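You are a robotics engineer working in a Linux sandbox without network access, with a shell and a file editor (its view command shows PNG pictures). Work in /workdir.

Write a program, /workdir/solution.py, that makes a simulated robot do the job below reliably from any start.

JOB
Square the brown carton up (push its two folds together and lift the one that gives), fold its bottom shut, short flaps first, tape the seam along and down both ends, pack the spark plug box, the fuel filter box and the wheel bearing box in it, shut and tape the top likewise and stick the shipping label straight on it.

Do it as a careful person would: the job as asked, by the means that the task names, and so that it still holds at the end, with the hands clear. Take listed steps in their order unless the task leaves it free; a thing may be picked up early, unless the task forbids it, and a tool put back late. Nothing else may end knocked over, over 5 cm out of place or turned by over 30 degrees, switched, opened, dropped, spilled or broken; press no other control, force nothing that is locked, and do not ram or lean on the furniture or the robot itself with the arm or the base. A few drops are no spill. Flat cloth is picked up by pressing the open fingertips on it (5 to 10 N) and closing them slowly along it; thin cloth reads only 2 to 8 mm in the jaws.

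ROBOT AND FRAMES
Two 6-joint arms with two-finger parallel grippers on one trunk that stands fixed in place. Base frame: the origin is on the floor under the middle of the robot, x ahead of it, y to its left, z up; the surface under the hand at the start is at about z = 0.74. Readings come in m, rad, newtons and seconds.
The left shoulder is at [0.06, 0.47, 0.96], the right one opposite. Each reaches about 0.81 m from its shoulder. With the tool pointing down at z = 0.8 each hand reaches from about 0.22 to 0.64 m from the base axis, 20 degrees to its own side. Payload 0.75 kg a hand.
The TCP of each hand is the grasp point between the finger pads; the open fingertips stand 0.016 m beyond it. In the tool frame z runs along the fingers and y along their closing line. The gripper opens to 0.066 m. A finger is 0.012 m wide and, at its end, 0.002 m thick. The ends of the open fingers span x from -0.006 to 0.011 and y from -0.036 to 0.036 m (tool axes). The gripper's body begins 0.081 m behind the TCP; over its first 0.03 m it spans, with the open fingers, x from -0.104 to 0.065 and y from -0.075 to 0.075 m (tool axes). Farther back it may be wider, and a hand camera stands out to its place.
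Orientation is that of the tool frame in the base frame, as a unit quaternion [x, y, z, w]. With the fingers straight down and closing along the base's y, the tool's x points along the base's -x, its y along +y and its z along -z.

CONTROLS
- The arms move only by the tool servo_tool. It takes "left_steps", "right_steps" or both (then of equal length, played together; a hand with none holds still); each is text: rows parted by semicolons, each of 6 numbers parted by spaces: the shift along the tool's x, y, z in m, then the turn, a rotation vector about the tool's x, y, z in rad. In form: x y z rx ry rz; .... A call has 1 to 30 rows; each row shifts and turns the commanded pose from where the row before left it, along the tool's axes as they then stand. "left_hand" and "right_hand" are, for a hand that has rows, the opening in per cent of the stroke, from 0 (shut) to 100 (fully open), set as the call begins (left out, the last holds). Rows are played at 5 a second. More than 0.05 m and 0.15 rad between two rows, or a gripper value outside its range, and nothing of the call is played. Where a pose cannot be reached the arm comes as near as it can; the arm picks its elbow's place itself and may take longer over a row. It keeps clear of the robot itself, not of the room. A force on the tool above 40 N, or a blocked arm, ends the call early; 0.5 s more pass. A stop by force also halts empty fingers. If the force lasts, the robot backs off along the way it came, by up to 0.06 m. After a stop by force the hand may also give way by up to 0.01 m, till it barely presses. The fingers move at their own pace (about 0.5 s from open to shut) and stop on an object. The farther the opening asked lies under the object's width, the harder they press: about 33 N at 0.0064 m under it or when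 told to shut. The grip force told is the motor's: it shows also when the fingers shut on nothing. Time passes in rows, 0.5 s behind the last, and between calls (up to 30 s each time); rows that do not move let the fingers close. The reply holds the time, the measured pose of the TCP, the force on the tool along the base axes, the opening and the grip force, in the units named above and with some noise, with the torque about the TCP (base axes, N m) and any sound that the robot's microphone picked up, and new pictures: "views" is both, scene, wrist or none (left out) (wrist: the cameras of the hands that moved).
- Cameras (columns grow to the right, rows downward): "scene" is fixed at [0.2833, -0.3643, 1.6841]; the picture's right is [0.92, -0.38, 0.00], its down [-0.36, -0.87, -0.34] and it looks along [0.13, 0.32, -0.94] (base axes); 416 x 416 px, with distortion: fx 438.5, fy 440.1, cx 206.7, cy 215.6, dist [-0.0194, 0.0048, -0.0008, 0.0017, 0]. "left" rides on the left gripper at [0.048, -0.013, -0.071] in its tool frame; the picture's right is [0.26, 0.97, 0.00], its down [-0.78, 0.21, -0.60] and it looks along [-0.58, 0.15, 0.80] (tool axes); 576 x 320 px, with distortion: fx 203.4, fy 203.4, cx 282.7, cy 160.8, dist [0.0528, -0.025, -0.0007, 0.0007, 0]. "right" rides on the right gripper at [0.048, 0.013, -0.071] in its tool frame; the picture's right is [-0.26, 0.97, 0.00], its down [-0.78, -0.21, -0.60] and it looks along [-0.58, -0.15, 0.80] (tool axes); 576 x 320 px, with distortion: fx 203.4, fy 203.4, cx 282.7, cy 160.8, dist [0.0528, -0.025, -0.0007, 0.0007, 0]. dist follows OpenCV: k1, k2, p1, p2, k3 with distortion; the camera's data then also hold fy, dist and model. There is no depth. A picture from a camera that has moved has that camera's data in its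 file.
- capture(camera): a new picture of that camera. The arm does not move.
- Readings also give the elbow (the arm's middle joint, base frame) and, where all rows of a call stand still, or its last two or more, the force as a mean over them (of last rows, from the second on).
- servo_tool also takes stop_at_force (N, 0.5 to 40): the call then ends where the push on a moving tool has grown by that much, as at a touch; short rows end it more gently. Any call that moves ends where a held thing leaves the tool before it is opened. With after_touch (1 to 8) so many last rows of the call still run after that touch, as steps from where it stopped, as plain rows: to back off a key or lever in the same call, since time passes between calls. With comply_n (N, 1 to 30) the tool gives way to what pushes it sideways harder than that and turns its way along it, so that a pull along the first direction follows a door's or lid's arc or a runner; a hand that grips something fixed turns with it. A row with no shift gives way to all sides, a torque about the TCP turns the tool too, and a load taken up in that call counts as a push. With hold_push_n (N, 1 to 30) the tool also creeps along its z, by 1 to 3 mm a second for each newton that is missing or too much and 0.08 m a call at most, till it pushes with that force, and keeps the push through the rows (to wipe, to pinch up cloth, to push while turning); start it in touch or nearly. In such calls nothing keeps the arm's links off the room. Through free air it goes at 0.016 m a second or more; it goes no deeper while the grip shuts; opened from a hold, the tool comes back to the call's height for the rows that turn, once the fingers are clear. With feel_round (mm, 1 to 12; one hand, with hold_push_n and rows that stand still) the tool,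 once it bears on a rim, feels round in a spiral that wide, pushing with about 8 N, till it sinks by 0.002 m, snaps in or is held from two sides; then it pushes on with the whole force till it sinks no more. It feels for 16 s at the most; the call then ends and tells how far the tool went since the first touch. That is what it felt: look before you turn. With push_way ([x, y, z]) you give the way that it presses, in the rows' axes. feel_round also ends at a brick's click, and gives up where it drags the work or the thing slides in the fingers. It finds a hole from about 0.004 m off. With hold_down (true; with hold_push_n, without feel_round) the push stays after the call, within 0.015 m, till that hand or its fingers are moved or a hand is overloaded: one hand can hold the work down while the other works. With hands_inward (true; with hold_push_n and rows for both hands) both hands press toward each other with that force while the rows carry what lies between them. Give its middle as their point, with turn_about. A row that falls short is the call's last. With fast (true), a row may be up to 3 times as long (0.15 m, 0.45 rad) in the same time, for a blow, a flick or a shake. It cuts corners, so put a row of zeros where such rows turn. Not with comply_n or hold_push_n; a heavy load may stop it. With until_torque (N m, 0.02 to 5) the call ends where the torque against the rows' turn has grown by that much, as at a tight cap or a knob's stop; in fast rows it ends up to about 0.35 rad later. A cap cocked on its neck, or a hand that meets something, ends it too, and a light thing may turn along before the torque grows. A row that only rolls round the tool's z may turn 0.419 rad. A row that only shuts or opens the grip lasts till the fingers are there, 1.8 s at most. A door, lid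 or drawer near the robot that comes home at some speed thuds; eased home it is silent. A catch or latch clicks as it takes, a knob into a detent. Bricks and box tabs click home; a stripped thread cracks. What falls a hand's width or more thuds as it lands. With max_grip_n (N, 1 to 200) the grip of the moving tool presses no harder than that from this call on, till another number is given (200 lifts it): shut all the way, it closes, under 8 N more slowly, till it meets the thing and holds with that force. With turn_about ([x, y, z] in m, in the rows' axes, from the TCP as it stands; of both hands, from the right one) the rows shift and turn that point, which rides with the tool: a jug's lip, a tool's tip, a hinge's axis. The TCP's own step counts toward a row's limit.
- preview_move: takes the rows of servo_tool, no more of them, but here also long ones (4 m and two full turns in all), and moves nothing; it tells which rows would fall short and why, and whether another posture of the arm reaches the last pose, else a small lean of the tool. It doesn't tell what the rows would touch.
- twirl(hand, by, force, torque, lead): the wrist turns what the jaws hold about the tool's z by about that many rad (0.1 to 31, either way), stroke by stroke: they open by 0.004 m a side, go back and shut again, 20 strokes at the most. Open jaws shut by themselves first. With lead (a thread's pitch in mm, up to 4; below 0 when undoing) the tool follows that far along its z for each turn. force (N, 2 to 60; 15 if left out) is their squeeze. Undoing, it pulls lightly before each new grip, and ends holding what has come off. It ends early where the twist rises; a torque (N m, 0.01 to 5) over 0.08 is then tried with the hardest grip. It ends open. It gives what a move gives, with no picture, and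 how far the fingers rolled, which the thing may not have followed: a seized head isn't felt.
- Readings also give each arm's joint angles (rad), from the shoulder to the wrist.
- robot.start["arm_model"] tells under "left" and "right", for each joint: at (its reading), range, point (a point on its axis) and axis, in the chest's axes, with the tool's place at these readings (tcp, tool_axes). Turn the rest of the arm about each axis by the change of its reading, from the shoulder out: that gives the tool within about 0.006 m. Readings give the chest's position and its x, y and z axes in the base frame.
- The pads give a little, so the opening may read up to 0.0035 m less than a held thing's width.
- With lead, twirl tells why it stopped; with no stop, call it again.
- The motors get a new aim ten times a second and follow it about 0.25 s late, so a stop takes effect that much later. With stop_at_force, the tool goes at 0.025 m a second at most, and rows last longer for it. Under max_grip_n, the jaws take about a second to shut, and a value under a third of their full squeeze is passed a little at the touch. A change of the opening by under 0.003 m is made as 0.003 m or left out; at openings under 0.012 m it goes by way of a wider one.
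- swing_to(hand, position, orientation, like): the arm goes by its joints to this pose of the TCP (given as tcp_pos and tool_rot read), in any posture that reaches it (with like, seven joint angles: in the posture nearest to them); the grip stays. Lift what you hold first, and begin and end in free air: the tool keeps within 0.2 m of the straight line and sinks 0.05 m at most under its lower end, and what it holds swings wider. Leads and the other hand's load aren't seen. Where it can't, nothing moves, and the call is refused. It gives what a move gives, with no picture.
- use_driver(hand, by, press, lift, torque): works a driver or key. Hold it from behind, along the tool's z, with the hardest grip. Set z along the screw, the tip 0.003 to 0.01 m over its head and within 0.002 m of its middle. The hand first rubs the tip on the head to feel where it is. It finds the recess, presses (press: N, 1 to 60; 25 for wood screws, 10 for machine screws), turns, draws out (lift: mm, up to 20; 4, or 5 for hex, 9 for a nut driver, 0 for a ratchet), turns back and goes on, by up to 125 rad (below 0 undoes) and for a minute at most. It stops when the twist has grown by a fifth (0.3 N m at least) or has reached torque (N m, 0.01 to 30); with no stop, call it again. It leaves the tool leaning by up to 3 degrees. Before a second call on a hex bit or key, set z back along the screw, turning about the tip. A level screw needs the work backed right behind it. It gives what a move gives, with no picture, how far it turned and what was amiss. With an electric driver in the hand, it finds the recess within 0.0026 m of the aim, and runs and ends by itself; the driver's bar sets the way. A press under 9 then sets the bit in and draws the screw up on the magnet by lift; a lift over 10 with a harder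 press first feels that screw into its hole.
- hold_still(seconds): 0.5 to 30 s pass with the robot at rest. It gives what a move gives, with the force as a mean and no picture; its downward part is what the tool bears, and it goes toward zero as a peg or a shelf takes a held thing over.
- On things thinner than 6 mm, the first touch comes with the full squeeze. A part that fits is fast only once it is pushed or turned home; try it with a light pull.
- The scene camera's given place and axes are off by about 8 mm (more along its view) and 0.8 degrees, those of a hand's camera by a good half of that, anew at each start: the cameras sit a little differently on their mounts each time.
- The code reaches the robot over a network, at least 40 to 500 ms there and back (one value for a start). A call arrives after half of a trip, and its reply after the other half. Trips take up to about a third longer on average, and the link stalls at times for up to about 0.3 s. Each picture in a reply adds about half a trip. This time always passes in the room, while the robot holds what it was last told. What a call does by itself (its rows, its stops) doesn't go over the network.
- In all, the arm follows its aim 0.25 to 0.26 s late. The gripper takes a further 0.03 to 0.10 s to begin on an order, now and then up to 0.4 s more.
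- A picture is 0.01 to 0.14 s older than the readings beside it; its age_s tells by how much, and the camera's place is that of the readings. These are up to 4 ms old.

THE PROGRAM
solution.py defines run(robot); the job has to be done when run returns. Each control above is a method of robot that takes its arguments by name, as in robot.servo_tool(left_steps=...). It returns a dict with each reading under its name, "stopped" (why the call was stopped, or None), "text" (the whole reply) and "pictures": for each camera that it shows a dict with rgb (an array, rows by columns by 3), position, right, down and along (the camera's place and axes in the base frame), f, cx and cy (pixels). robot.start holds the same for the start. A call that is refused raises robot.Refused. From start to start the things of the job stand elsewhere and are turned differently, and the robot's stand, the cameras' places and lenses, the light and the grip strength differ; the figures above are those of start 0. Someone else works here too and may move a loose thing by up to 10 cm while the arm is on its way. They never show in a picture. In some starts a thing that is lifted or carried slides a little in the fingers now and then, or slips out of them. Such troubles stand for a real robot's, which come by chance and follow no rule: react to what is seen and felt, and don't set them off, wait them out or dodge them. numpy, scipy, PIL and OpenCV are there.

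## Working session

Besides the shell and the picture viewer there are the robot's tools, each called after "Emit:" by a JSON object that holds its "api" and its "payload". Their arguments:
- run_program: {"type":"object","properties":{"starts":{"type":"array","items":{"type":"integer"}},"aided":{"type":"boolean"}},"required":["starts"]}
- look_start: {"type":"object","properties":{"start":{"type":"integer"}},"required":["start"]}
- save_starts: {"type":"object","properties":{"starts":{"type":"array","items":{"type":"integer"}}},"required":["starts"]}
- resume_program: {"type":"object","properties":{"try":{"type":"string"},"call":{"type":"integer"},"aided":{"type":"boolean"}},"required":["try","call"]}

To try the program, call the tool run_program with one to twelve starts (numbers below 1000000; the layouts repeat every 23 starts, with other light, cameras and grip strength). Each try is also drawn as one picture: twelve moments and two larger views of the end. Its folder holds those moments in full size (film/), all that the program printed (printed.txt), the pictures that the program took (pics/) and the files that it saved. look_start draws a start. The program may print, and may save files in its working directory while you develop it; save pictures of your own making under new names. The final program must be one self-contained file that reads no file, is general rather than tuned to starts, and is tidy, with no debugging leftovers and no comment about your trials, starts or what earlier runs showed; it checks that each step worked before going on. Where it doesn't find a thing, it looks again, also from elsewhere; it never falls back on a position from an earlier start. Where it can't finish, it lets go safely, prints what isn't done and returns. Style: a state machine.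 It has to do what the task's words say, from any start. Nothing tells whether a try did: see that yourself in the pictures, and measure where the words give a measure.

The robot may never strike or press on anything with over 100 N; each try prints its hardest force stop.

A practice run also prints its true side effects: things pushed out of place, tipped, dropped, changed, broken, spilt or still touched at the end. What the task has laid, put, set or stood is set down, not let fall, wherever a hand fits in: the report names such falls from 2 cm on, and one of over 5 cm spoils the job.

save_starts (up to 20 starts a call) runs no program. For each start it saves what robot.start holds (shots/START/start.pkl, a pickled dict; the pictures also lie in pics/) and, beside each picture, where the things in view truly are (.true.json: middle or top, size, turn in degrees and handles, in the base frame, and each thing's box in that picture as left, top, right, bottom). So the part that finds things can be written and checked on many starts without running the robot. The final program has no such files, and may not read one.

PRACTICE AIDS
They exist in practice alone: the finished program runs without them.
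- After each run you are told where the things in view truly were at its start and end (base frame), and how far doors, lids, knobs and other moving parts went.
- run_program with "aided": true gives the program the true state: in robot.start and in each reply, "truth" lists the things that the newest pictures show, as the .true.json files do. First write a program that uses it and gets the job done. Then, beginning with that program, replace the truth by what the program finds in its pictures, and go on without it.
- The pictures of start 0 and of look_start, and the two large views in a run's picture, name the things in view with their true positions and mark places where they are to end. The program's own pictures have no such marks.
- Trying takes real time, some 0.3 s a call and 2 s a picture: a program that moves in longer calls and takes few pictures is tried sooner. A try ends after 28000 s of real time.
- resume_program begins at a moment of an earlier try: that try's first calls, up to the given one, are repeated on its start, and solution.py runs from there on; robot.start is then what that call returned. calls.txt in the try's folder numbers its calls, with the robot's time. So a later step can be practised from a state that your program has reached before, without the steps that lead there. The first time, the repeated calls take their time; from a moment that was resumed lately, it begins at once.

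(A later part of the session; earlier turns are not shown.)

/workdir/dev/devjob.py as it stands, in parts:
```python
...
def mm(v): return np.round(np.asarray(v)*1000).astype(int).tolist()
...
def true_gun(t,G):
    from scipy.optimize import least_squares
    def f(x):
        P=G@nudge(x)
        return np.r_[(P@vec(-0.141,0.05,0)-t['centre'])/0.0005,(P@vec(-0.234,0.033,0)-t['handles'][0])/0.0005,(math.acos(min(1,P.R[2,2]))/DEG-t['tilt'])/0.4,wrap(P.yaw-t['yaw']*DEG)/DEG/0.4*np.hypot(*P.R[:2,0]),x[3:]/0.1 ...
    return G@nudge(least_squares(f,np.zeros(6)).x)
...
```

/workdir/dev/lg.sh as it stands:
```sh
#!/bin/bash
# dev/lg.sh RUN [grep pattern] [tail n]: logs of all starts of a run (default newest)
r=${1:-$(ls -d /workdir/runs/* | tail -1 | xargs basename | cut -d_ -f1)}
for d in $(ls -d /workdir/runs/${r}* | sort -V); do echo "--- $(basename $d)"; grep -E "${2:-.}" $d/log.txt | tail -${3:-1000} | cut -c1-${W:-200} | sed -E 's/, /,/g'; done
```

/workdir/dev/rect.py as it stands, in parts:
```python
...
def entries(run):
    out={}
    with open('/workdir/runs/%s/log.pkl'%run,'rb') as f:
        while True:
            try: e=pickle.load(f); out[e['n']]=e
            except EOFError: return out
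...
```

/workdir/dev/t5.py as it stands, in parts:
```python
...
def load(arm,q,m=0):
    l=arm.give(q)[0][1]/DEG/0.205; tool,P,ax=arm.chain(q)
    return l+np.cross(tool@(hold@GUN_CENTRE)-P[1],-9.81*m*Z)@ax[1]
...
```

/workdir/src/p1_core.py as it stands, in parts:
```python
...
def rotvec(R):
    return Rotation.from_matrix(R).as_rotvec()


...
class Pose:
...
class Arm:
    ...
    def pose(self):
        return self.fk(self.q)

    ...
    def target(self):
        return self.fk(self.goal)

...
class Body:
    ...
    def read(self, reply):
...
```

Emit:
{"api": "run_program", "payload": {"starts": [12,14,16,17,19,20,2,7], "aided": true}}

```text
start 12: the program ran to its end; ended at 1226 s after 755 calls; force stops 0; side effects: none; picture: runs/102_start12/film.png
truly, at the start (base frame, m): spark plug box middle [0.286, -0.316, 0.759], turned -88.0 degrees; brown carton inside top [0.367, 0.108, 0.818], turned -84.0 degrees; fuel filter box middle [0.362, -0.338, 0.763], turned -88.0 degrees; wheel bearing box middle [0.363, -0.228, 0.758], turned -88.0 degrees; shipping label middle [0.491, -0.299, 0.821], turned -88.0 degrees; brown carton left bottom flap middle [0.324, 0.139, 0.748], turned to 0.0 degrees (shut 90.0, open 0.0); brown carton front bottom flap middle [0.323, 0.103, 0.742], turned to 0.0 degrees (shut 90.0, open 0.0); label feeder middle [0.517, -0.298, 0.783], turned -88.0 degrees; brown carton left wall middle [0.408, 0.147, 0.748], turned to 2.0 degrees (shut 90.0, open 0.0); spares board middle [0.41, -0.281, 0.743], turned -88.0 degrees; brown carton back bottom flap middle [0.339, -0.046, 0.751], turned to 0.0 degrees (shut 90.0, open 0.0); brown carton left top flap middle [0.493, 0.156, 0.748], turned to 0.0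 degrees (shut 90.0, open 0.0); brown carton back wall middle [0.427, -0.037, 0.751], turned to 178.0 degrees (shut 90.0, open 0.0); brown carton front top flap middle [0.5, 0.122, 0.742], turned to 0.0 degrees (shut 90.0, open 0.0); brown carton right bottom flap middle [0.346, -0.08, 0.744], turned to -0.0 degrees (shut 90.0, open 0.0); brown carton back top flap middle [0.516, -0.028, 0.751], turned to 0.0 degrees (shut 90.0, open 0.0)
truly, at the end (base frame, m): brown carton middle [0.369, 0.121, 0.792], turned 42.0 degrees; shipping label middle [0.446, 0.042, 0.845], turned -47.0 degrees; spares board middle [0.41, -0.281, 0.743], turned -88.0 degrees; red tape gun middle [0.519, 0.352, 0.775], turned 9.0 degrees; label feeder middle [0.517, -0.298, 0.783], turned -88.0 degrees; tape gun board middle [0.52, 0.353, 0.743], turned -80.0 degrees; washing tub middle [0.62, -0.565, 0.79], turned 180.0 degrees
truly, parts that move: brown carton left bottom flap turns from 90 (shut) to 0 (open) degrees: 0 at the start, 0 to 153.3 on the way, 89.9 at the end; brown carton front bottom flap turns from 90 (shut) to 0 (open) degrees: 0 at the start, -44.3 to 90.3 on the way, 90.1 at the end; brown carton left wall turns from 90 (shut) to 0 (open) degrees: 2 at the start, 2 to 135 on the way, 87.5 at the end; brown carton back bottom flap turns from 90 (shut) to 0 (open) degrees: 0 at the start, -42.5 to 90.3 on the way, 90 at the end; brown carton left top flap turns from 90 (shut) to 0 (open) degrees: 0 at the start, 0 to 152.5 on the way, 90 at the end; brown carton back wall turns from 90 (shut) to 0 (open) degrees: 178 at the start, 45 to 178 on the way, 92.5 at the end; brown carton front top flap turns from 90 (shut) to 0 (open) degrees: 0 at the start, -113.9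 to 90.3 on the way, 90.3 at the end; brown carton right bottom flap turns from 90 (shut) to 0 (open) degrees: -0 at the start, -0 to 152.3 on the way, 89.7 at the end
In check_seam: the tape does not cover the seam and both ends.
The job is done.

start 14: the program ran to its end; ended at 831 s after 483 calls; force stops 0; side effects: pk carton back top is still touched; picture: runs/102_start14/film.png
truly, at the start (base frame, m): spark plug box middle [0.346, -0.32, 0.759], turned -92.0 degrees; brown carton inside top [0.421, 0.09, 0.818], turned -96.0 degrees; fuel filter box middle [0.42, -0.347, 0.763], turned -92.0 degrees; wheel bearing box middle [0.428, -0.238, 0.758], turned -92.0 degrees; shipping label middle [0.551, -0.316, 0.821], turned -92.0 degrees; brown carton left bottom flap middle [0.385, 0.13, 0.748], turned to 0.0 degrees (shut 90.0, open 0.0); brown carton front bottom flap middle [0.377, 0.095, 0.742], turned to 0.0 degrees (shut 90.0, open 0.0); brown carton left wall middle [0.469, 0.121, 0.748], turned to 2.0 degrees (shut 90.0, open 0.0); brown carton back bottom flap middle [0.362, -0.054, 0.751], turned to 0.0 degrees (shut 90.0, open 0.0); brown carton back wall middle [0.45, -0.063, 0.751], turned to 178.0 degrees (shut 90.0, open 0.0); brown carton right bottom flap middle [0.362, -0.089, 0.744], turned to -0.0 degrees (shut 90.0, open 0.0); spares board middle [0.472, -0.294, 0.743], turned -92.0 degrees; brown carton left top flap middle [0.554, 0.112, 0.748], turned to 0.0 degrees (shut 90.0, open 0.0); brown carton right wall middle [0.447, -0.098, 0.744], turned to 2.0 degrees (shut 90.0, open 0.0); brown carton front top flap middle [0.554, 0.077, 0.742], turned to 0.0 degrees (shut 90.0, open 0.0); label feeder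 middle [0.577, -0.317, 0.783], turned -92.0 degrees
truly, at the end (base frame, m): brown carton middle [0.287, 0.058, 0.799], turned 48.0 degrees; spark plug box middle [0.351, 0.034, 0.763], turned -132.0 degrees; brown carton inside top [0.343, 0.008, 0.751], turned 48.0 degrees; fuel filter box middle [0.375, 0.003, 0.765], turned 47.0 degrees; shipping label middle [0.551, -0.316, 0.821], turned -92.0 degrees; brown carton front top flap middle [0.264, 0.079, 0.867], turned to -63.8 degrees (shut 90.0, open 0.0); brown carton back top flap middle [0.435, -0.067, 0.84], turned to -91.9 degrees (shut 90.0, open 0.0); brown carton back wall middle [0.406, -0.04, 0.792], turned to 92.5 degrees (shut 90.0, open 0.0); brown carton left top flap middle [0.274, -0.077, 0.88], turned to 0.1 degrees (shut 90.0, open 0.0); brown carton left wall middle [0.272, -0.074, 0.795], turned to 87.5 degrees (shut 90.0, open 0.0); brown carton right top flap middle [0.423, 0.09, 0.88], turned to 0.4 degrees (shut 90.0, open 0.0); brown carton front bottom flap middle [0.314, 0.034, 0.747], turned to 90.2 degrees (shut 90.0, open 0.0); brown carton right wall middle [0.421, 0.092, 0.795], turned to 87.5 degrees (shut 90.0, open 0.0); brown carton back bottom flap middle [0.376, -0.013, 0.743], turned to 90.2 degrees (shut 90.0, open 0.0); brown carton left bottom flap middle [0.295, -0.044, 0.749], turned to 89.9 degrees (shut 90.0, open 0.0); brown carton right bottom flap middle [0.395, 0.064, 0.749], turned to 89.9 degrees (shut 90.0, open 0.0)
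truly, parts that move: brown carton left bottom flap turns from 90 (shut) to 0 (open) degrees: 0 at the start, 0 to 153.1 on the way, 89.9 at the end; brown carton front bottom flap turns from 90 (shut) to 0 (open) degrees: 0 at the start, -42.9 to 90.4 on the way, 90.2 at the end; brown carton left wall turns from 90 (shut) to 0 (open) degrees: 2 at the start, 2 to 135 on the way, 87.5 at the end; brown carton back bottom flap turns from 90 (shut) to 0 (open) degrees: 0 at the start, -42.9 to 90.3 on the way, 90.2 at the end; brown carton back wall turns from 90 (shut) to 0 (open) degrees: 178 at the start, 45 to 178 on the way, 92.5 at the end; brown carton right bottom flap turns from 90 (shut) to 0 (open) degrees: -0 at the start, -0 to 152.4 on the way, 89.9 at the end; brown carton left top flap turns from 90 (shut) to 0 (open) degrees: 0 at the start, 0 to 0.1 on the way, 0.1 at the end; brown carton right wall turns from 90 (shut) to 0 (open) degrees: 2 at the start, 2 to 135 on the way, 87.5 at the end
In check_seam: the tape does not cover the seam and both ends.
In place: the move was stopped: stopped in row 20 (left hand): the arm was blocked (arm near the robot's body); the commanded pose is now the measured one.
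In place: swing_to was refused: it found no way there; nothing moved.
Not done: pack the wheel bearing box; shut and tape its top; stick the label straight on it.

start 16: the program ran to its end; ended at 1125 s after 770 calls; force stops 0; side effects: none; picture: runs/102_start16/film.png
truly, at the start (base frame, m): spark plug box middle [0.361, -0.302, 0.759], turned -90.0 degrees; brown carton inside top [0.443, 0.101, 0.818], turned -92.0 degrees; fuel filter box middle [0.436, -0.327, 0.763], turned -90.0 degrees; wheel bearing box middle [0.44, -0.217, 0.758], turned -90.0 degrees; shipping label middle [0.566, -0.291, 0.821], turned -90.0 degrees; spares board middle [0.485, -0.272, 0.743], turned -90.0 degrees; label feeder middle [0.592, -0.291, 0.783], turned -90.0 degrees; brown carton front bottom flap middle [0.399, 0.103, 0.742], turned to 0.0 degrees (shut 90.0, open 0.0); brown carton left bottom flap middle [0.404, 0.138, 0.748], turned to 0.0 degrees (shut 90.0, open 0.0); brown carton back bottom flap middle [0.394, -0.047, 0.751], turned to 0.0 degrees (shut 90.0, open 0.0); brown carton right wall middle [0.482, -0.085, 0.744], turned to 2.0 degrees (shut 90.0, open 0.0); brown carton right bottom flap middle [0.397, -0.082, 0.744], turned to -0.0 degrees (shut 90.0, open 0.0); brown carton left wall middle [0.489, 0.135, 0.748], turned to 2.0 degrees (shut 90.0, open 0.0); brown carton back wall middle [0.483, -0.05, 0.751], turned to 178.0 degrees (shut 90.0, open 0.0); brown carton back top flap middle [0.572, -0.053, 0.751], turned to 0.0 degrees (shut 90.0, open 0.0); brown carton left top flap middle [0.574, 0.132, 0.748], turned to 0.0 degrees (shut 90.0, open 0.0)
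truly, at the end (base frame, m): brown carton middle [0.369, 0.119, 0.792], turned 43.0 degrees; shipping label middle [0.565, -0.291, 0.821], turned -90.0 degrees; label feeder middle [0.591, -0.291, 0.783], turned -90.0 degrees; spares board middle [0.485, -0.272, 0.743], turned -90.0 degrees; brown carton right top flap middle [0.478, 0.114, 0.839], turned to 90.0 degrees (shut 90.0, open 0.0); red tape gun middle [0.478, 0.335, 0.775], turned -2.0 degrees; brown carton right wall middle [0.505, 0.141, 0.792], turned to 87.9 degrees (shut 90.0, open 0.0); brown carton front top flap middle [0.395, 0.091, 0.843], turned to 90.3 degrees (shut 90.0, open 0.0); tape gun board middle [0.481, 0.329, 0.743], turned -94.0 degrees; brown carton back top flap middle [0.452, 0.038, 0.843], turned to 90.3 degrees (shut 90.0, open 0.0); brown carton left top flap middle [0.369, 0.015, 0.839], turned to 90.0 degrees (shut 90.0, open 0.0); brown carton back wall middle [0.478, 0.01, 0.792], turned to 92.1 degrees (shut 90.0, open 0.0); brown carton left wall middle [0.342, -0.012, 0.792], turned to 87.9 degrees (shut 90.0, open 0.0); washing tub middle [0.67, -0.565, 0.79], turned 180.0 degrees; beige work shorts middle [0.686, -0.562, 0.777], its own corners (two of the hem, then the upper outer ends) [[0.696, -0.513, 0.745], [0.578, -0.519, 0.745], [0.564, -0.627, 0.747], [0.714, -0.654, 0.747]], the middle of its top edge [0.609, -0.582, 0.745], 18% lying open; carton leaflet middle [0.792, -0.101, 0.873], turned -91.0 degrees
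truly, parts that move: brown carton front bottom flap turns from 90 (shut) to 0 (open) degrees: 0 at the start, -42.7 to 90.3 on the way, 90.1 at the end; brown carton left bottom flap turns from 90 (shut) to 0 (open) degrees: 0 at the start, 0 to 154.6 on the way, 89.8 at the end; brown carton back bottom flap turns from 90 (shut) to 0 (open) degrees: 0 at the start, -40.7 to 90.3 on the way, 90 at the end; brown carton right wall turns from 90 (shut) to 0 (open) degrees: 2 at the start, 2 to 135 on the way, 87.9 at the end; brown carton right bottom flap turns from 90 (shut) to 0 (open) degrees: -0 at the start, -0 to 153.6 on the way, 89.7 at the end; brown carton left wall turns from 90 (shut) to 0 (open) degrees: 2 at the start, 2 to 135 on the way, 87.9 at the end; brown carton back wall turns from 90 (shut) to 0 (open) degrees: 178 at the start, 45 to 178 on the way, 92.1 at the end; brown carton back top flap turns from 90 (shut) to 0 (open) degrees: 0 at the start, -113 to 90.3 on the way, 90.3 at the end
In fetch_label: the label is not where it was seen.
In fetch_label: the label is not where it was seen.
In fetch_label: the label is not where it was seen.
Not done: stick the label straight on it.

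start 17: the program ran to its end; ended at 931 s after 635 calls; force stops 0; side effects: none; picture: runs/102_start17/film.png
truly, at the start (base frame, m): spark plug box middle [0.357, -0.323, 0.759], turned -88.0 degrees; brown carton inside top [0.392, 0.097, 0.818], turned -85.0 degrees; fuel filter box middle [0.433, -0.345, 0.763], turned -88.0 degrees; wheel bearing box middle [0.434, -0.235, 0.758], turned -88.0 degrees; shipping label middle [0.562, -0.306, 0.821], turned -88.0 degrees; brown carton back bottom flap middle [0.362, -0.057, 0.751], turned to 0.0 degrees (shut 90.0, open 0.0); brown carton front bottom flap middle [0.348, 0.093, 0.742], turned to 0.0 degrees (shut 90.0, open 0.0); brown carton left bottom flap middle [0.349, 0.128, 0.748], turned to 0.0 degrees (shut 90.0, open 0.0); brown carton right bottom flap middle [0.369, -0.091, 0.744], turned to -0.0 degrees (shut 90.0, open 0.0); brown carton back wall middle [0.45, -0.049, 0.751], turned to 178.0 degrees (shut 90.0, open 0.0); brown carton left wall middle [0.434, 0.136, 0.748], turned to 2.0 degrees (shut 90.0, open 0.0); brown carton right wall middle [0.453, -0.084, 0.744], turned to 2.0 degrees (shut 90.0, open 0.0); spares board middle [0.481, -0.289, 0.743], turned -88.0 degrees; label feeder middle [0.588, -0.305, 0.783], turned -88.0 degrees; brown carton back top flap middle [0.539, -0.041, 0.751], turned to 0.0 degrees (shut 90.0, open 0.0); brown carton left top flap middle [0.518, 0.143, 0.748], turned to 0.0 degrees (shut 90.0, open 0.0)
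truly, at the end (base frame, m): brown carton middle [0.369, 0.122, 0.792], turned 43.0 degrees; shipping label middle [0.448, 0.042, 0.845], turned -46.0 degrees; red tape gun middle [0.529, 0.346, 0.775], turned 14.0 degrees; spares board middle [0.481, -0.289, 0.743], turned -88.0 degrees; tape gun board middle [0.533, 0.342, 0.743], turned -81.0 degrees
truly, parts that move: brown carton back bottom flap turns from 90 (shut) to 0 (open) degrees: 0 at the start, -45.5 to 90.3 on the way, 90 at the end; brown carton front bottom flap turns from 90 (shut) to 0 (open) degrees: 0 at the start, -43.5 to 90.3 on the way, 90.1 at the end; brown carton left bottom flap turns from 90 (shut) to 0 (open) degrees: 0 at the start, 0 to 153.2 on the way, 89.9 at the end; brown carton right bottom flap turns from 90 (shut) to 0 (open) degrees: -0 at the start, -0 to 152.4 on the way, 89.8 at the end; brown carton back wall turns from 90 (shut) to 0 (open) degrees: 178 at the start, 45 to 178 on the way, 92.2 at the end; brown carton left wall turns from 90 (shut) to 0 (open) degrees: 2 at the start, 2 to 135 on the way, 87.8 at the end; brown carton right wall turns from 90 (shut) to 0 (open) degrees: 2 at the start, 2 to 135 on the way, 87.8 at the end; brown carton back top flap turns from 90 (shut) to 0 (open) degrees: 0 at the start, -113.2 to 90.3 on the way, 90.3 at the end
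The job is done.

start 19: the program ran to its end; ended at 867 s after 534 calls; force stops 0; side effects: pk carton back is still touched; picture: runs/102_start19/film.png
truly, at the start (base frame, m): spark plug box middle [0.305, -0.31, 0.759], turned -91.0 degrees; brown carton inside top [0.347, 0.103, 0.818], turned -86.0 degrees; fuel filter box middle [0.379, -0.336, 0.763], turned -91.0 degrees; wheel bearing box middle [0.386, -0.227, 0.758], turned -91.0 degrees; shipping label middle [0.51, -0.304, 0.821], turned -91.0 degrees; brown carton front bottom flap middle [0.303, 0.1, 0.742], turned to 0.0 degrees (shut 90.0, open 0.0); brown carton left bottom flap middle [0.305, 0.135, 0.748], turned to 0.0 degrees (shut 90.0, open 0.0); brown carton back bottom flap middle [0.315, -0.05, 0.751], turned to 0.0 degrees (shut 90.0, open 0.0); brown carton left wall middle [0.389, 0.142, 0.748], turned to 2.0 degrees (shut 90.0, open 0.0); brown carton back wall middle [0.403, -0.043, 0.751], turned to 178.0 degrees (shut 90.0, open 0.0); brown carton right wall middle [0.406, -0.078, 0.744], turned to 2.0 degrees (shut 90.0, open 0.0); brown carton front top flap middle [0.48, 0.113, 0.742], turned to 0.0 degrees (shut 90.0, open 0.0); brown carton left top flap middle [0.474, 0.148, 0.748], turned to 0.0 degrees (shut 90.0, open 0.0); brown carton back top flap middle [0.492, -0.036, 0.751], turned to 0.0 degrees (shut 90.0, open 0.0); brown carton right top flap middle [0.491, -0.071, 0.744], turned to -0.0 degrees (shut 90.0, open 0.0); label feeder middle [0.536, -0.305, 0.783], turned -91.0 degrees
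truly, at the end (base frame, m): brown carton middle [0.31, 0.094, 0.792], turned 24.0 degrees; spark plug box middle [0.359, 0.045, 0.759], turned -157.0 degrees; shipping label middle [0.51, -0.304, 0.821], turned -91.0 degrees; brown carton back wall middle [0.378, -0.044, 0.792], turned to 92.5 degrees (shut 90.0, open 0.0); brown carton back top flap middle [0.368, -0.02, 0.871], turned to 42.9 degrees (shut 90.0, open 0.0); brown carton front top flap middle [0.321, 0.069, 0.87], turned to 44.0 degrees (shut 90.0, open 0.0); brown carton back bottom flap middle [0.363, -0.009, 0.742], turned to 90.1 degrees (shut 90.0, open 0.0); brown carton left top flap middle [0.276, -0.004, 0.84], turned to 88.8 degrees (shut 90.0, open 0.0); brown carton front bottom flap middle [0.326, 0.059, 0.742], turned to 90.1 degrees (shut 90.0, open 0.0); brown carton right top flap middle [0.412, 0.053, 0.84], turned to 88.9 degrees (shut 90.0, open 0.0); brown carton left wall middle [0.242, -0.021, 0.792], turned to 87.5 degrees (shut 90.0, open 0.0); brown carton right bottom flap middle [0.412, 0.053, 0.746], turned to 89.8 degrees (shut 90.0, open 0.0); spares board middle [0.43, -0.282, 0.743], turned -91.0 degrees; label feeder middle [0.536, -0.305, 0.783], turned -91.0 degrees; tape gun board middle [0.559, 0.35, 0.743], turned -83.0 degrees; carton leaflet middle [0.74, -0.012, 0.873], turned -86.0 degrees
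truly, parts that move: brown carton front bottom flap turns from 90 (shut) to 0 (open) degrees: 0 at the start, -41.2 to 90.3 on the way, 90.1 at the end; brown carton left bottom flap turns from 90 (shut) to 0 (open) degrees: 0 at the start, 0 to 153.1 on the way, 89.8 at the end; brown carton back bottom flap turns from 90 (shut) to 0 (open) degrees: 0 at the start, -43.4 to 90.3 on the way, 90.1 at the end; brown carton left wall turns from 90 (shut) to 0 (open) degrees: 2 at the start, 2 to 135 on the way, 87.5 at the end; brown carton back wall turns from 90 (shut) to 0 (open) degrees: 178 at the start, 45 to 178 on the way, 92.5 at the end; brown carton right wall turns from 90 (shut) to 0 (open) degrees: 2 at the start, 2 to 135 on the way, 87.5 at the end; brown carton front top flap turns from 90 (shut) to 0 (open) degrees: 0 at the start, -113.2 to 90.3 on the way, 44 at the end; brown carton left top flap turns from 90 (shut) to 0 (open) degrees: 0 at the start, 0 to 152.6 on the way, 88.8 at the end
In square: the fingers slid over a fold of the flat carton.
In return_gun: the left arm cannot follow a path near [0.505 0.349 0.877].
In place: the carton is not between the hands.
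Not done: shut and tape its top; stick the label straight on it.

start 20: the program ran to its end; ended at 1018 s after 623 calls; force stops 0; side effects: none; picture: runs/102_start20/film.png
truly, at the start (base frame, m): brown carton middle [0.465, 0.105, 0.742], turned -90.0 degrees; spark plug box middle [0.355, -0.325, 0.759], turned -90.0 degrees; brown carton inside top [0.42, 0.105, 0.818], turned -90.0 degrees; fuel filter box middle [0.43, -0.35, 0.763], turned -90.0 degrees; wheel bearing box middle [0.435, -0.24, 0.758], turned -90.0 degrees; shipping label middle [0.56, -0.315, 0.821], turned -90.0 degrees; spares board middle [0.48, -0.295, 0.743], turned -90.0 degrees; label feeder middle [0.586, -0.315, 0.783], turned -90.0 degrees; brown carton left bottom flap middle [0.38, 0.14, 0.748], turned to 0.0 degrees (shut 90.0, open 0.0); brown carton front bottom flap middle [0.376, 0.105, 0.742], turned to 0.0 degrees (shut 90.0, open 0.0); brown carton left wall middle [0.465, 0.14, 0.748], turned to 2.0 degrees (shut 90.0, open 0.0); brown carton back bottom flap middle [0.376, -0.045, 0.751], turned to 0.0 degrees (shut 90.0, open 0.0); brown carton back wall middle [0.465, -0.045, 0.751], turned to 178.0 degrees (shut 90.0, open 0.0); brown carton right bottom flap middle [0.38, -0.08, 0.744], turned to -0.0 degrees (shut 90.0, open 0.0); brown carton left top flap middle [0.55, 0.14, 0.748], turned to 0.0 degrees (shut 90.0, open 0.0); brown carton front top flap middle [0.554, 0.105, 0.742], turned to 0.0 degrees (shut 90.0, open 0.0)
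truly, at the end (base frame, m): brown carton middle [0.372, 0.12, 0.792], turned 42.0 degrees; shipping label middle [0.447, 0.037, 0.845], turned -47.0 degrees; red tape gun middle [0.477, 0.344, 0.775], turned 3.0 degrees; tape gun board middle [0.48, 0.34, 0.743], turned -90.0 degrees; spares board middle [0.48, -0.295, 0.743], turned -90.0 degrees
truly, parts that move: brown carton left bottom flap turns from 90 (shut) to 0 (open) degrees: 0 at the start, 0 to 153 on the way, 89.9 at the end; brown carton front bottom flap turns from 90 (shut) to 0 (open) degrees: 0 at the start, -44.7 to 90.3 on the way, 90.1 at the end; brown carton left wall turns from 90 (shut) to 0 (open) degrees: 2 at the start, 2 to 135 on the way, 88.7 at the end; brown carton back bottom flap turns from 90 (shut) to 0 (open) degrees: 0 at the start, -42.3 to 90.3 on the way, 90 at the end; brown carton back wall turns from 90 (shut) to 0 (open) degrees: 178 at the start, 45 to 178 on the way, 91.3 at the end; brown carton right bottom flap turns from 90 (shut) to 0 (open) degrees: -0 at the start, -0 to 152.2 on the way, 89.9 at the end; brown carton left top flap turns from 90 (shut) to 0 (open) degrees: 0 at the start, 0 to 153.3 on the way, 90 at the end; brown carton front top flap turns from 90 (shut) to 0 (open) degrees: 0 at the start, -114.2 to 90.3 on the way, 90.3 at the end
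The job is done.

start 2: the program ran to its end; ended at 903 s after 611 calls; force stops 0; side effects: none; picture: runs/102_start2/film.png
truly, at the start (base frame, m): spark plug box middle [0.366, -0.309, 0.759], turned -91.0 degrees; brown carton inside top [0.421, 0.121, 0.818], turned -92.0 degrees; fuel filter box middle [0.44, -0.336, 0.763], turned -91.0 degrees; wheel bearing box middle [0.447, -0.226, 0.758], turned -91.0 degrees; shipping label middle [0.571, -0.303, 0.821], turned -91.0 degrees; brown carton front bottom flap middle [0.377, 0.122, 0.742], turned to 0.0 degrees (shut 90.0, open 0.0); brown carton left bottom flap middle [0.382, 0.157, 0.748], turned to 0.0 degrees (shut 90.0, open 0.0); brown carton back bottom flap middle [0.371, -0.027, 0.751], turned to 0.0 degrees (shut 90.0, open 0.0); brown carton left wall middle [0.467, 0.154, 0.748], turned to 2.0 degrees (shut 90.0, open 0.0); brown carton back wall middle [0.46, -0.031, 0.751], turned to 178.0 degrees (shut 90.0, open 0.0); brown carton left top flap middle [0.552, 0.151, 0.748], turned to 0.0 degrees (shut 90.0, open 0.0); brown carton front top flap middle [0.555, 0.116, 0.742], turned to 0.0 degrees (shut 90.0, open 0.0); spares board middle [0.491, -0.282, 0.743], turned -91.0 degrees; brown carton back top flap middle [0.549, -0.034, 0.751], turned to 0.0 degrees (shut 90.0, open 0.0); label feeder middle [0.597, -0.303, 0.783], turned -91.0 degrees; red tape gun middle [0.551, 0.339, 0.775], turned 1.0 degrees
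truly, at the end (base frame, m): brown carton middle [0.366, 0.122, 0.792], turned 43.0 degrees; shipping label middle [0.446, 0.043, 0.845], turned -46.0 degrees; red tape gun middle [0.547, 0.342, 0.775], turned 4.0 degrees
truly, parts that move: brown carton front bottom flap turns from 90 (shut) to 0 (open) degrees: 0 at the start, -42.8 to 90.3 on the way, 90.1 at the end; brown carton left bottom flap turns from 90 (shut) to 0 (open) degrees: 0 at the start, 0 to 153 on the way, 89.8 at the end; brown carton back bottom flap turns from 90 (shut) to 0 (open) degrees: 0 at the start, -42.1 to 90.3 on the way, 90 at the end; brown carton left wall turns from 90 (shut) to 0 (open) degrees: 2 at the start, 2 to 135 on the way, 87.4 at the end; brown carton back wall turns from 90 (shut) to 0 (open) degrees: 178 at the start, 45 to 178 on the way, 92.6 at the end; brown carton left top flap turns from 90 (shut) to 0 (open) degrees: 0 at the start, 0 to 152.6 on the way, 90 at the end; brown carton front top flap turns from 90 (shut) to 0 (open) degrees: 0 at the start, -113.8 to 90.3 on the way, 90.3 at the end; brown carton back top flap turns from 90 (shut) to 0 (open) degrees: 0 at the start, -115.3 to 90.3 on the way, 90.3 at the end
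The job is done.

start 7: the program ran to its end; ended at 1073 s after 599 calls; force stops 0; side effects: none; picture: runs/102_start7/film.png
truly, at the start (base frame, m): spark plug box middle [0.339, -0.31, 0.759], turned -88.0 degrees; brown carton inside top [0.421, 0.094, 0.819], turned -84.0 degrees; fuel filter box middle [0.415, -0.332, 0.763], turned -88.0 degrees; wheel bearing box middle [0.416, -0.222, 0.758], turned -88.0 degrees; shipping label middle [0.544, -0.292, 0.821], turned -88.0 degrees; brown carton left bottom flap middle [0.377, 0.124, 0.749], turned to 0.0 degrees (shut 90.0, open 0.0); brown carton front bottom flap middle [0.377, 0.089, 0.742], turned to 0.0 degrees (shut 90.0, open 0.0); brown carton left wall middle [0.462, 0.133, 0.748], turned to 2.0 degrees (shut 90.0, open 0.0); brown carton back bottom flap middle [0.393, -0.06, 0.751], turned to -0.0 degrees (shut 90.0, open 0.0); spares board middle [0.463, -0.275, 0.743], turned -88.0 degrees; brown carton left top flap middle [0.546, 0.142, 0.748], turned to 0.0 degrees (shut 90.0, open 0.0); brown carton back wall middle [0.481, -0.051, 0.751], turned to 178.0 degrees (shut 90.0, open 0.0); brown carton front top flap middle [0.554, 0.108, 0.742], turned to 0.1 degrees (shut 90.0, open 0.0); label feeder middle [0.57, -0.291, 0.783], turned -88.0 degrees; brown carton back top flap middle [0.569, -0.041, 0.751], turned to 0.0 degrees (shut 90.0, open 0.0); red tape gun middle [0.59, 0.318, 0.775], turned 0.0 degrees
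truly, at the end (base frame, m): brown carton middle [0.371, 0.116, 0.792], turned 42.0 degrees; shipping label middle [0.446, 0.035, 0.845], turned -47.0 degrees; spares board middle [0.463, -0.275, 0.743], turned -88.0 degrees
truly, parts that move: brown carton left bottom flap turns from 90 (shut) to 0 (open) degrees: 0 at the start, -0.1 to 153.3 on the way, 89.9 at the end; brown carton front bottom flap turns from 90 (shut) to 0 (open) degrees: 0 at the start, -42.1 to 90.4 on the way, 90.1 at the end; brown carton left wall turns from 90 (shut) to 0 (open) degrees: 2 at the start, 2 to 135 on the way, 88.9 at the end; brown carton back bottom flap turns from 90 (shut) to 0 (open) degrees: -0 at the start, -43.8 to 90.3 on the way, 90 at the end; brown carton left top flap turns from 90 (shut) to 0 (open) degrees: 0 at the start, 0 to 152.8 on the way, 90.1 at the end; brown carton back wall turns from 90 (shut) to 0 (open) degrees: 178 at the start, 45 to 178 on the way, 91.1 at the end; brown carton front top flap turns from 90 (shut) to 0 (open) degrees: 0.1 at the start, -113.6 to 90.3 on the way, 90.3 at the end; brown carton back top flap turns from 90 (shut) to 0 (open) degrees: 0 at the start, -114.9 to 90.3 on the way, 90.3 at the end
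The job is done.
```

```bash
cd /workdir; dev/lg.sh "" "TROUBLE|END|Error|NO v|snap|thud|legs|stopped" 24
```

```text
--- 102_start2
  #238 heard: snap
  tape l ..######### legs ['####################---------...']
  tape r #.#######.. legs ['.......######-------------------']
  tape l ..######### legs ['####################--------....']
  tape r #########.. legs ['#############------------##.....']
  #527 heard: snap,rip
  #529 heard: snap
  tape l ..######### legs ['###########################.....']
  tape r #########.. legs ['##############################..']
 560 fit label NO v1 0.24/29 d14,0.6 [553,-305,821] h-2.1 TRUE [446,-300,896] y-91
END t903 wall 1149 calls 611 undone 0
--- 102_start7
  #204 heard: snap
  tape l ..######### legs ['####################-----------.']
  tape r #.#######.. legs ['..........###-------------------']
  tape l ..######### legs ['####################------------']
  tape r ##.-#####.. legs ['#############-------------#.....']
  #515 heard: snap
  tape l ..######### legs ['##############################..']
  tape r #########.. legs ['#############-#############.....']
 545 fit label NO v1 0.71/21 d25,0.9 [570,-293,821] h3.2 TRUE [416,-297,895] y-88
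END t1073 wall 1259 calls 599 undone 0
--- 102_start12
  #229 heard: snap,rip
  #252 heard: snap
  tape l ..######### legs ['###################------.......']
  tape r -.#######.. legs ['.........---########------------']
  tape l ..######### legs ['####################------------']
  tape r --#######.. legs ['-#---------##########-----###...']
TROUBLE check_seam bottom call 270 the tape does not cover the seam and both ends ['p8_job.py",line 136,in check_seam']
  #334 heard: snap,rip
  #357 heard: snap
  tape l ..######### legs ['###################------.......']
  tape r #.#######.. legs ['......##############------------']
  tape l ..######### legs ['###################-------------']
  tape r ##-######.. legs ['----#################-----###...']
  #665 heard: rip,snap,rip
  #673 heard: snap
  tape l ...######## legs ['############################----']
  tape r #########.. legs ['##############################..']
 703 fit label NO v1 0.33/3 d24,0.4 [510,-288,821] h1.4 TRUE [364,-305,894] y-88
END t1226 wall 1440 calls 755 undone 0
--- 102_start14
  #182 heard: snap,rip
  #205 heard: snap
  tape l ...######## legs ['###################-------......']
  tape r --#######.. legs ['...---------########------------']
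  tape l ..#######-- legs ['##---#-------#####--------------']
  tape r --#######.. legs ['##---------#########-----#######']
TROUBLE check_seam bottom call 223 the tape does not cover the seam and both ends ['p8_job.py",line 136,in check_seam']
  #323 heard: snap
  tape l ..######### legs ['###################----.........']
  tape r ########... legs ['..##################------------']
 407 fit spark  NO v2 0.00/75 d33,0.7 [377,-323,759] h87.7 TRUE [323,-233,759] y-92
 410 fit spark  NO v2 0.00/118 d29,0.3 [319,-332,759] h87.3 TRUE [323,-233,759] y-92
 410 fit spark  NO v2 0.11/18 d5,5.3 [324,-232,759] h83.2 TRUE [323,-233,759] y-92
 413 fit spark  NO v2 0.02/146 d17,0.7 [328,-316,759] h87.7 TRUE [323,-233,759] y-92
  #464 stopped in row 20 (left hand): the arm was blocked (arm near the robot's body); the commanded pose is now the measured one
TROUBLE place top call 464 the move was stopped: stopped in row 20 (left hand): the arm was blocked (arm near the robot's body); the commanded pose is now the measured one ['p7_carton.py",line 201,i
TROUBLE place top call 479 swing_to was refused: it found no way there; nothing moved ['p9_machine.py",line 35,in step','p7_carton.py",line 201,in place','p7_carton.py",line 174,in carry']
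END t830 wall 978 calls 482 undone 3
--- 102_start16
 696 fit label NO v2 0.96/23 d1,0.3 [567,-288,821] h0.4 TRUE [565,-291,821] y-90
TROUBLE fetch_label top call 699 the label is not where it was seen ['p8_job.py",line 265,in fetch_label','p5_cell.py",line 184,in approach']
 717 fit label NO v2 0.87/23 d2,0.2 [567,-288,821] h0.5 TRUE [565,-291,821] y-90
 720 fit label NO v2 0.88/16 d0,0.0 [569,-288,821] h0.2 TRUE [565,-291,821] y-90
 720 fit label NO v2 0.88/16 d3,0.3 [569,-288,821] h0.2 TRUE [565,-291,821] y-90
 723 fit label NO v2 0.86/7 d1,0.1 [570,-288,821] h0.3 TRUE [565,-291,821] y-90
 723 fit label NO v2 0.86/7 d1,0.8 [570,-288,821] h0.2 TRUE [565,-291,821] y-90
 731 fit label NO v2 0.85/20 d2,0.2 [566,-288,821] h0.5 TRUE [565,-291,821] y-90
 734 fit label NO v2 1.00/18 d0,0.6 [569,-288,821] h0.1 TRUE [565,-291,821] y-90
 734 fit label NO v2 1.00/18 d3,0.7 [569,-288,821] h0.1 TRUE [565,-291,821] y-90
 737 fit label NO v2 0.91/23 d1,0.5 [570,-288,821] h0.2 TRUE [565,-291,821] y-90
 737 fit label NO v2 0.91/23 d3,3.4 [570,-288,821] h0.4 TRUE [565,-291,821] y-90
 745 fit label NO v2 0.88/17 d2,0.3 [567,-288,821] h0.4 TRUE [565,-291,821] y-90
 748 fit label NO v2 0.95/19 d0,0.5 [569,-288,821] h0.2 TRUE [565,-291,821] y-90
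 748 fit label NO v2 0.94/18 d3,2.2 [569,-288,821] h0.4 TRUE [565,-291,821] y-90
 751 fit label NO v2 0.83/6 d1,0.5 [570,-288,821] h0.2 TRUE [565,-291,821] y-90
 751 fit label NO v2 0.83/6 d3,0.8 [570,-288,821] h0.2 TRUE [565,-291,821] y-90
 758 fit label NO v2 0.85/20 d1,0.3 [567,-288,821] h0.4 TRUE [565,-291,821] y-90
 761 fit label NO v2 0.90/21 d0,0.5 [568,-288,821] h0.2 TRUE [565,-291,821] y-90
 761 fit label NO v2 0.89/18 d3,2.6 [568,-288,821] h0.4 TRUE [565,-291,821] y-90
 764 fit label NO v2 0.86/7 d1,0.4 [570,-288,821] h0.3 TRUE [565,-291,821] y-90
 764 fit label NO v2 0.86/7 d3,4.2 [570,-288,821] h0.6 TRUE [565,-291,821] y-90
TROUBLE fetch_label top call 767 the label is not where it was seen ['p8_job.py",line 265,in fetch_label','p5_cell.py",line 184,in approach']
END t1123 wall 1269 calls 770 undone 1
--- 102_start17
  #248 heard: snap
  tape l ..######### legs ['####################-----------.']
  tape r ...#####... legs ['.............-------------------']
  tape l ..#######-- legs ['###--------------------------...']
  tape r #########.. legs ['#############------------#......']
  #554 heard: snap,rip
  #556 heard: snap
  tape l ..######### legs ['############################....']
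  tape r #########.. legs ['###########################.....']
 584 fit label NO v1 0.12/32 d24,0.2 [533,-305,821] h1.7 TRUE [433,-310,895] y-88
END t931 wall 1148 calls 635 undone 0
--- 102_start19
TROUBLE square bottom call 61 the fingers slid over a fold of the flat carton ['p7_carton.py",line 136,in square','p1_core.py",line 471,in expect']
  #296 heard: snap
TROUBLE return_gun bottom call 305 the left arm cannot follow a path near [0.505 0.349 0.877] ['p8_job.py",line 106,in return_gun','p1_core.py",line 453,in move']
  tape l ..######### legs ['###################----.........']
  tape r #########.. legs ['....#########-------------------']
TROUBLE place top call 531 the carton is not between the hands ['p7_carton.py",line 201,in place','p7_carton.py",line 181,in carry','p1_core.py",line 471,in expect']
END t866 wall 977 calls 534 undone 2
--- 102_start20
  #247 heard: snap
  tape l ..######### legs ['####################--..........']
  tape r #########.. legs ['#############-------------------']
 328 fit spark  NO v2 0.79/24 d2,1.5 [355,-322,759] h89.7 TRUE [355,-325,759] y-90
 389 fit wheel  NO v2 0.00/80 d0,0.0 [435,-238,758] h91.6 TRUE [338,-236,758] y-91
 389 fit wheel  NO v2 0.00/0 d6,0.1 [261,-226,758] h84.3 TRUE [338,-236,758] y-91
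 392 fit wheel  NO v2 0.00/80 d0,0.0 [435,-238,758] h91.6 TRUE [338,-236,758] y-91
  #543 heard: snap,rip
  #545 heard: snap
  tape l ..######### legs ['##############################..']
  tape r #########.. legs ['################################']
 572 fit label NO v1 0.33/3 d20,0.2 [580,-314,821] h-0.2 TRUE [433,-316,897] y-91
END t1018 wall 1225 calls 623 undone 0
```

```bash
cd /workdir
grep -E "^ *#?(22[0-9]|23[0-3]|24[4-9]|25[0-3]) " runs/102_start12/log.txt | cut -c1-130 | sed -E 's/, /,/g'; echo; grep -E "roll|gauge|heard" runs/102_start20/log.txt | head -12 | cut -c1-130 | sed -E 's/, /,/g'; cat dev/rect.py | head -30; ls runs/102_start12 | grep ck_2
```

```text
 220 gauge [1,4,4] [0.1,-1.3,1.2] [] TRUE [1,5,7] [0.7,-1.4,1.4]
 221 roll [-0.134,0.04,-46.0] T [-131,7,38] lean -47 ax [0,1] r [-2,0,-2]
 223 roll [-0.125,0.019,-46.0] T [-125,0,21] lean -47 ax [1,0] r [-2,0,-2]
 224 roll [-0.125,0.019,-46.0,4.5] T [-126,3,14] lean -45 ax [0,0] r [-2,0,-2]
  #225 heard: rip
 225 roll [-0.125,0.019,-46.0,6.0] T [-125,3,10] lean -44 ax [-1,-1] r [-2,0,-2]
 226 roll [-0.125,0.05,-52.0,6.0,1.0] T [-126,-1,38] lean -47 ax [-1,-1] r [-2,0,-2]
 228 roll [-0.104,0.072,-12.0,1.5,0.0] T [-96,0,71] lean -14 ax [1,0] r [-2,0,-2]
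  #229 heard: snap,rip
 229 roll [-0.099,0.064,-8.0,1.5,-10.0] T [-87,5,66] lean -12 ax [-1,0] r [-2,0,-3]
  #230 heard: rip
 230 roll [-0.085,0.064,-8.0,1.0,-10.0] T [-72,5,66] lean -13 ax [-1,0] r [-2,0,-3]
 244 exp the roller has left it: l[-7,-8,-4] F[-7,4,1]
 244 roll [0.125,0.008,86.0,-6.5,-1.0] T [127,11,-26] lean 75 ax [3,1] r [-1,1,-2]
 245 roll [0.125,0.016,48.0,-2.5,0.0] T [142,7,0] lean 39 ax [2,1] r [-1,1,-2]
 246 roll [0.125,0.016,42.0,-2.5,0.0] T [144,11,4] lean 33 ax [3,2] r [-1,1,-1]
 247 roll [0.125,0.016,36.0,-2.5,0.0] T [146,9,6] lean 27 ax [2,2] r [-1,1,-1]
 248 roll [0.125,0.016,30.0,-2.5,0.0] T [145,9,8] lean 22 ax [2,2] r [-1,1,-1]
 249 roll [0.125,0.016,24.0,-2.5,0.0] T [147,8,11] lean 15 ax [0,2] r [-2,1,-1]
 250 roll [0.125,0.016,18.0,-2.5,0.0] T [149,8,13] lean 9 ax [1,2] r [-2,1,-2]
 251 roll [0.15,0.02,23.0] T [188,10,15] lean 11 ax [0,2] r [-2,1,-2]
  #252 heard: snap
 252 roll [0.17,0.09,35.0] T [204,11,76] lean 24 ax [2,2] r [-2,1,-2]

 210 gauge [0,0,0] [-0.2,0.0,0.2] [] TRUE [1,0,-3] [1.8,0.9,0.4]
 215 gauge [1,1,1] [-0.4,-0.4,-0.1] [] TRUE [-1,2,2] [-0.2,0.2,0.3]
 216 roll [-0.134,0.04,-46.0] T [-137,3,39] lean -45 ax [0,0] r [-1,-1,-1]
 219 roll [-0.125,0.019,-46.0] T [-125,0,22] lean -46 ax [1,0] r [-1,-1,-1]
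  #220 heard: rip
 220 roll [-0.125,0.019,-46.0,4.5] T [-125,0,21] lean -46 ax [1,0] r [-1,-1,-1]
 221 roll [-0.125,0.05,-52.0,4.5,1.0] T [-125,-1,48] lean -50 ax [1,0] r [-1,-1,-1]
 223 roll [-0.104,0.072,-12.0,1.5,0.0] T [-98,-2,72] lean -13 ax [2,0] r [-1,-1,-1]
  #224 heard: rip
 224 roll [-0.099,0.064,-8.0,1.5,-10.0] T [-97,2,65] lean -8 ax [-1,-1] r [-1,-1,-1]
  #225 heard: rip
 225 roll [-0.085,0.064,-8.0,1.0,-10.0] T [-85,2,65] lean -8 ax [2,0] r [-1,-1,-1]
"""rect.py RUN_startN ckfile call... : rectified near wall | top | far wall per picture -> v/a.png"""
import sys; sys.path.insert(0,'/workdir/dev')
from devjob import *
def entries(run):
    out={}
    with open('/workdir/runs/%s/log.pkl'%run,'rb') as f:
        while True:
            try: e=pickle.load(f); out[e['n']]=e
            except EOFError: return out
def view_of(j,run,e):
    (c,p),=e['pics'].items(); p=dict(p); p['rgb']=cv2.imread('/workdir/runs/%s/%s'%(run,p['file']))[...,::-1]
    j.read(e); v=View(p,j.arms.get(c),j.casts[c]); v.pose=v.placed(j.scene_errors if v.arm is None else v.arm.errors); return v
def unfold(v,K,what='rgb'):
    s,y=np.meshgrid(np.arange(-0.22,0.22,0.001),np.arange(0.085,-0.085,-0.001))
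    e=END+SHEET; P=np.stack([np.clip(s,-e,e),y,LID-np.maximum(abs(s)-e,0)],-1)
    uv=v.project(K@P).reshape(*s.shape,2); im=pick(np.ascontiguousarray(v.rgb),uv)
    eye=K.inv()@v.pose.p
    im[(s<-e)&(eye[0]>-e)|(s>e)&(eye[0]<e)]=0
    im[:8,(np.arange(440)+3)%10==0]=255
    return im
if __name__=='__main__':
    run=sys.argv[1]; j,n=pickle.load(open(glob.glob('/workdir/runs/%s/ck_%s*'%(run,sys.argv[2]))[0],'rb')); E=entries(run)
    ims=[unfold(view_of(j,run,E[int(c)]),j.carton.pose) for c in sys.argv[3:]]
    cv2.imwrite('/workdir/v/a.png',cv2.resize(np.vstack(ims)[...,::-1],None,fx=1.6,fy=1.6))
ck_200_fetch_gun.pkl
ck_217_tape.pkl
ck_252_return_gun.pkl
ck_262_check_seam.pkl
ck_279_find_carton.pkl
ck_284_fold_long.pkl
ck_284_place.pkl
```

```bash
cd /workdir; cat > dev/t9.py <<'E'
"""t9.py RUN ck a b: per call: width, and the true gun against the model hold (gun frame: dx dy dz, rx ry rz)"""
from rect import *
run=sys.argv[1]; j,n=pickle.load(open(glob.glob('/workdir/runs/%s/ck_%s*'%(run,sys.argv[2]))[0],'rb')); E=entries(run); K=j.carton.pose
for c in range(int(sys.argv[3]),int(sys.argv[4])+1):
    e=E[c]; t=[t for t in e.get('truth') or [] if t['name']=='red tape gun']
    if 'left_tcp_pos' not in e or 'left_steps' not in e['kw'] or not t: continue
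    j.read(e); L=j.left; L.goal=e['arms']['left']['goal']; G=true_gun(t[0],L.pose@j.gun.hold); k=K.inv()@G
    D=(L.pose@GUN_GRIP.inv()@Pose((-0.19,0.033,0))).inv()@G@Pose((-0.19,0.033,0))
    print(c,'w%.1f g%.0f'%(L.width*1000,e['left_gripper_force']),'hold',mm(D.p),np.round(rotvec(D.R)/DEG).astype(int).tolist(),'rol',mm(k.p[[0,2]]),'%.0f'%(math.atan2(-k.R[0,0],-k.R[2,0])/DEG),'push',np.round(K.R.T@e['arms']['left']['push'],1)[[0,2]].tolist(),'dq5 %.1f'%((L.q-L.goal)[5]/DEG),'e',mm(K.R.T@(L.pose.p-L.target.p)),[l[7:] for l in e['text'].splitlines() if l.startswith('heard')] or '')
E
python3 dev/t9.py 102_start12 217 219 252 | sed -E 's/, /,/g' | grep -vE "^(24[6-9]|250) "
```

```text
219 w21.9 g17 hold [1,-2,1] [1,4,1] rol [-139,115] -41 push [0.0,0.0] dq5 -0.1 e [2,1,-3] 
221 w21.9 g16 hold [2,-1,0] [1,3,1] rol [-131,38] -47 push [0.0,0.0] dq5 -0.3 e [2,1,-4] 
222 w21.9 g16 hold [1,-2,0] [0,3,1] rol [-133,43] -47 push [0.0,0.0] dq5 -0.0 e [-1,0,0] 
223 w21.9 g16 hold [1,-3,0] [1,4,1] rol [-125,21] -47 push [0.0,0.0] dq5 0.4 e [-2,1,-1] 
224 w22.7 g18 hold [1,-2,0] [0,3,5] rol [-126,14] -45 push [4.5,0.0] dq5 -0.7 e [1,0,-2] 
225 w23.4 g20 hold [3,-2,0] [-1,3,7] rol [-125,10] -44 push [6.0,0.0] dq5 -0.8 e [3,-1,-3] ['rip']
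226 w23.8 g20 hold [3,-3,0] [0,3,10] rol [-126,38] -47 push [6.0,1.0] dq5 -1.5 e [4,-4,1] 
227 w22.1 g17 hold [3,-2,0] [0,3,2] rol [-100,70] -20 push [1.5,0.0] dq5 -8.0 e [-21,-2,-12] 
228 w21.8 g16 hold [4,-1,1] [1,3,2] rol [-96,71] -14 push [1.5,0.0] dq5 -1.0 e [1,-2,-1] 
229 w22.2 g17 hold [4,-1,0] [-1,3,-2] rol [-87,66] -12 push [1.5,-10.0] dq5 -1.2 e [0,1,0] ['snap,rip']
230 w22.4 g17 hold [2,-1,1] [-1,3,-3] rol [-72,66] -13 push [1.0,-10.0] dq5 -1.2 e [-2,0,-3] ['rip']
235 w22.6 g18 hold [2,0,1] [-2,3,-4] rol [91,66] -2 push [1.0,-7.0] dq5 -37.2 e [-83,1,1] ['rip,rip,rip,rip,rip']
236 w21.8 g17 hold [1,0,1] [0,3,1] rol [105,66] 18 push [1.0,-7.0] dq5 -1.0 e [-2,1,2] ['rip']
241 w21.8 g16 hold [1,1,0] [0,2,0] rol [132,42] 41 push [-6.5,0.0] dq5 -34.6 e [-81,1,122] 
242 w21.9 g17 hold [2,2,0] [0,2,-1] rol [128,31] 73 push [-6.5,0.0] dq5 -8.9 e [-11,2,31] 
243 w23.8 g20 hold [1,3,1] [0,1,-8] rol [128,15] 77 push [-6.5,0.0] dq5 -0.7 e [-7,-1,0] ['rip']
244 w24.2 g20 hold [1,2,1] [0,2,-9] rol [127,-26] 75 push [-6.5,-1.0] dq5 -1.1 e [-10,-2,-4] 
245 w24.3 g20 hold [0,2,0] [0,2,-11] rol [142,0] 39 push [-2.5,0.0] dq5 1.2 e [-8,-2,-3] 
251 w24.3 g20 hold [-1,0,1] [-1,2,-11] rol [188,15] 11 push [0.0,0.0] dq5 -0.1 e [-2,0,-3] 
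252 w24.3 g20 hold [0,1,1] [0,1,-11] rol [204,76] 24 push [0.0,0.0] dq5 0.0 e [-2,1,-4] ['snap']
```

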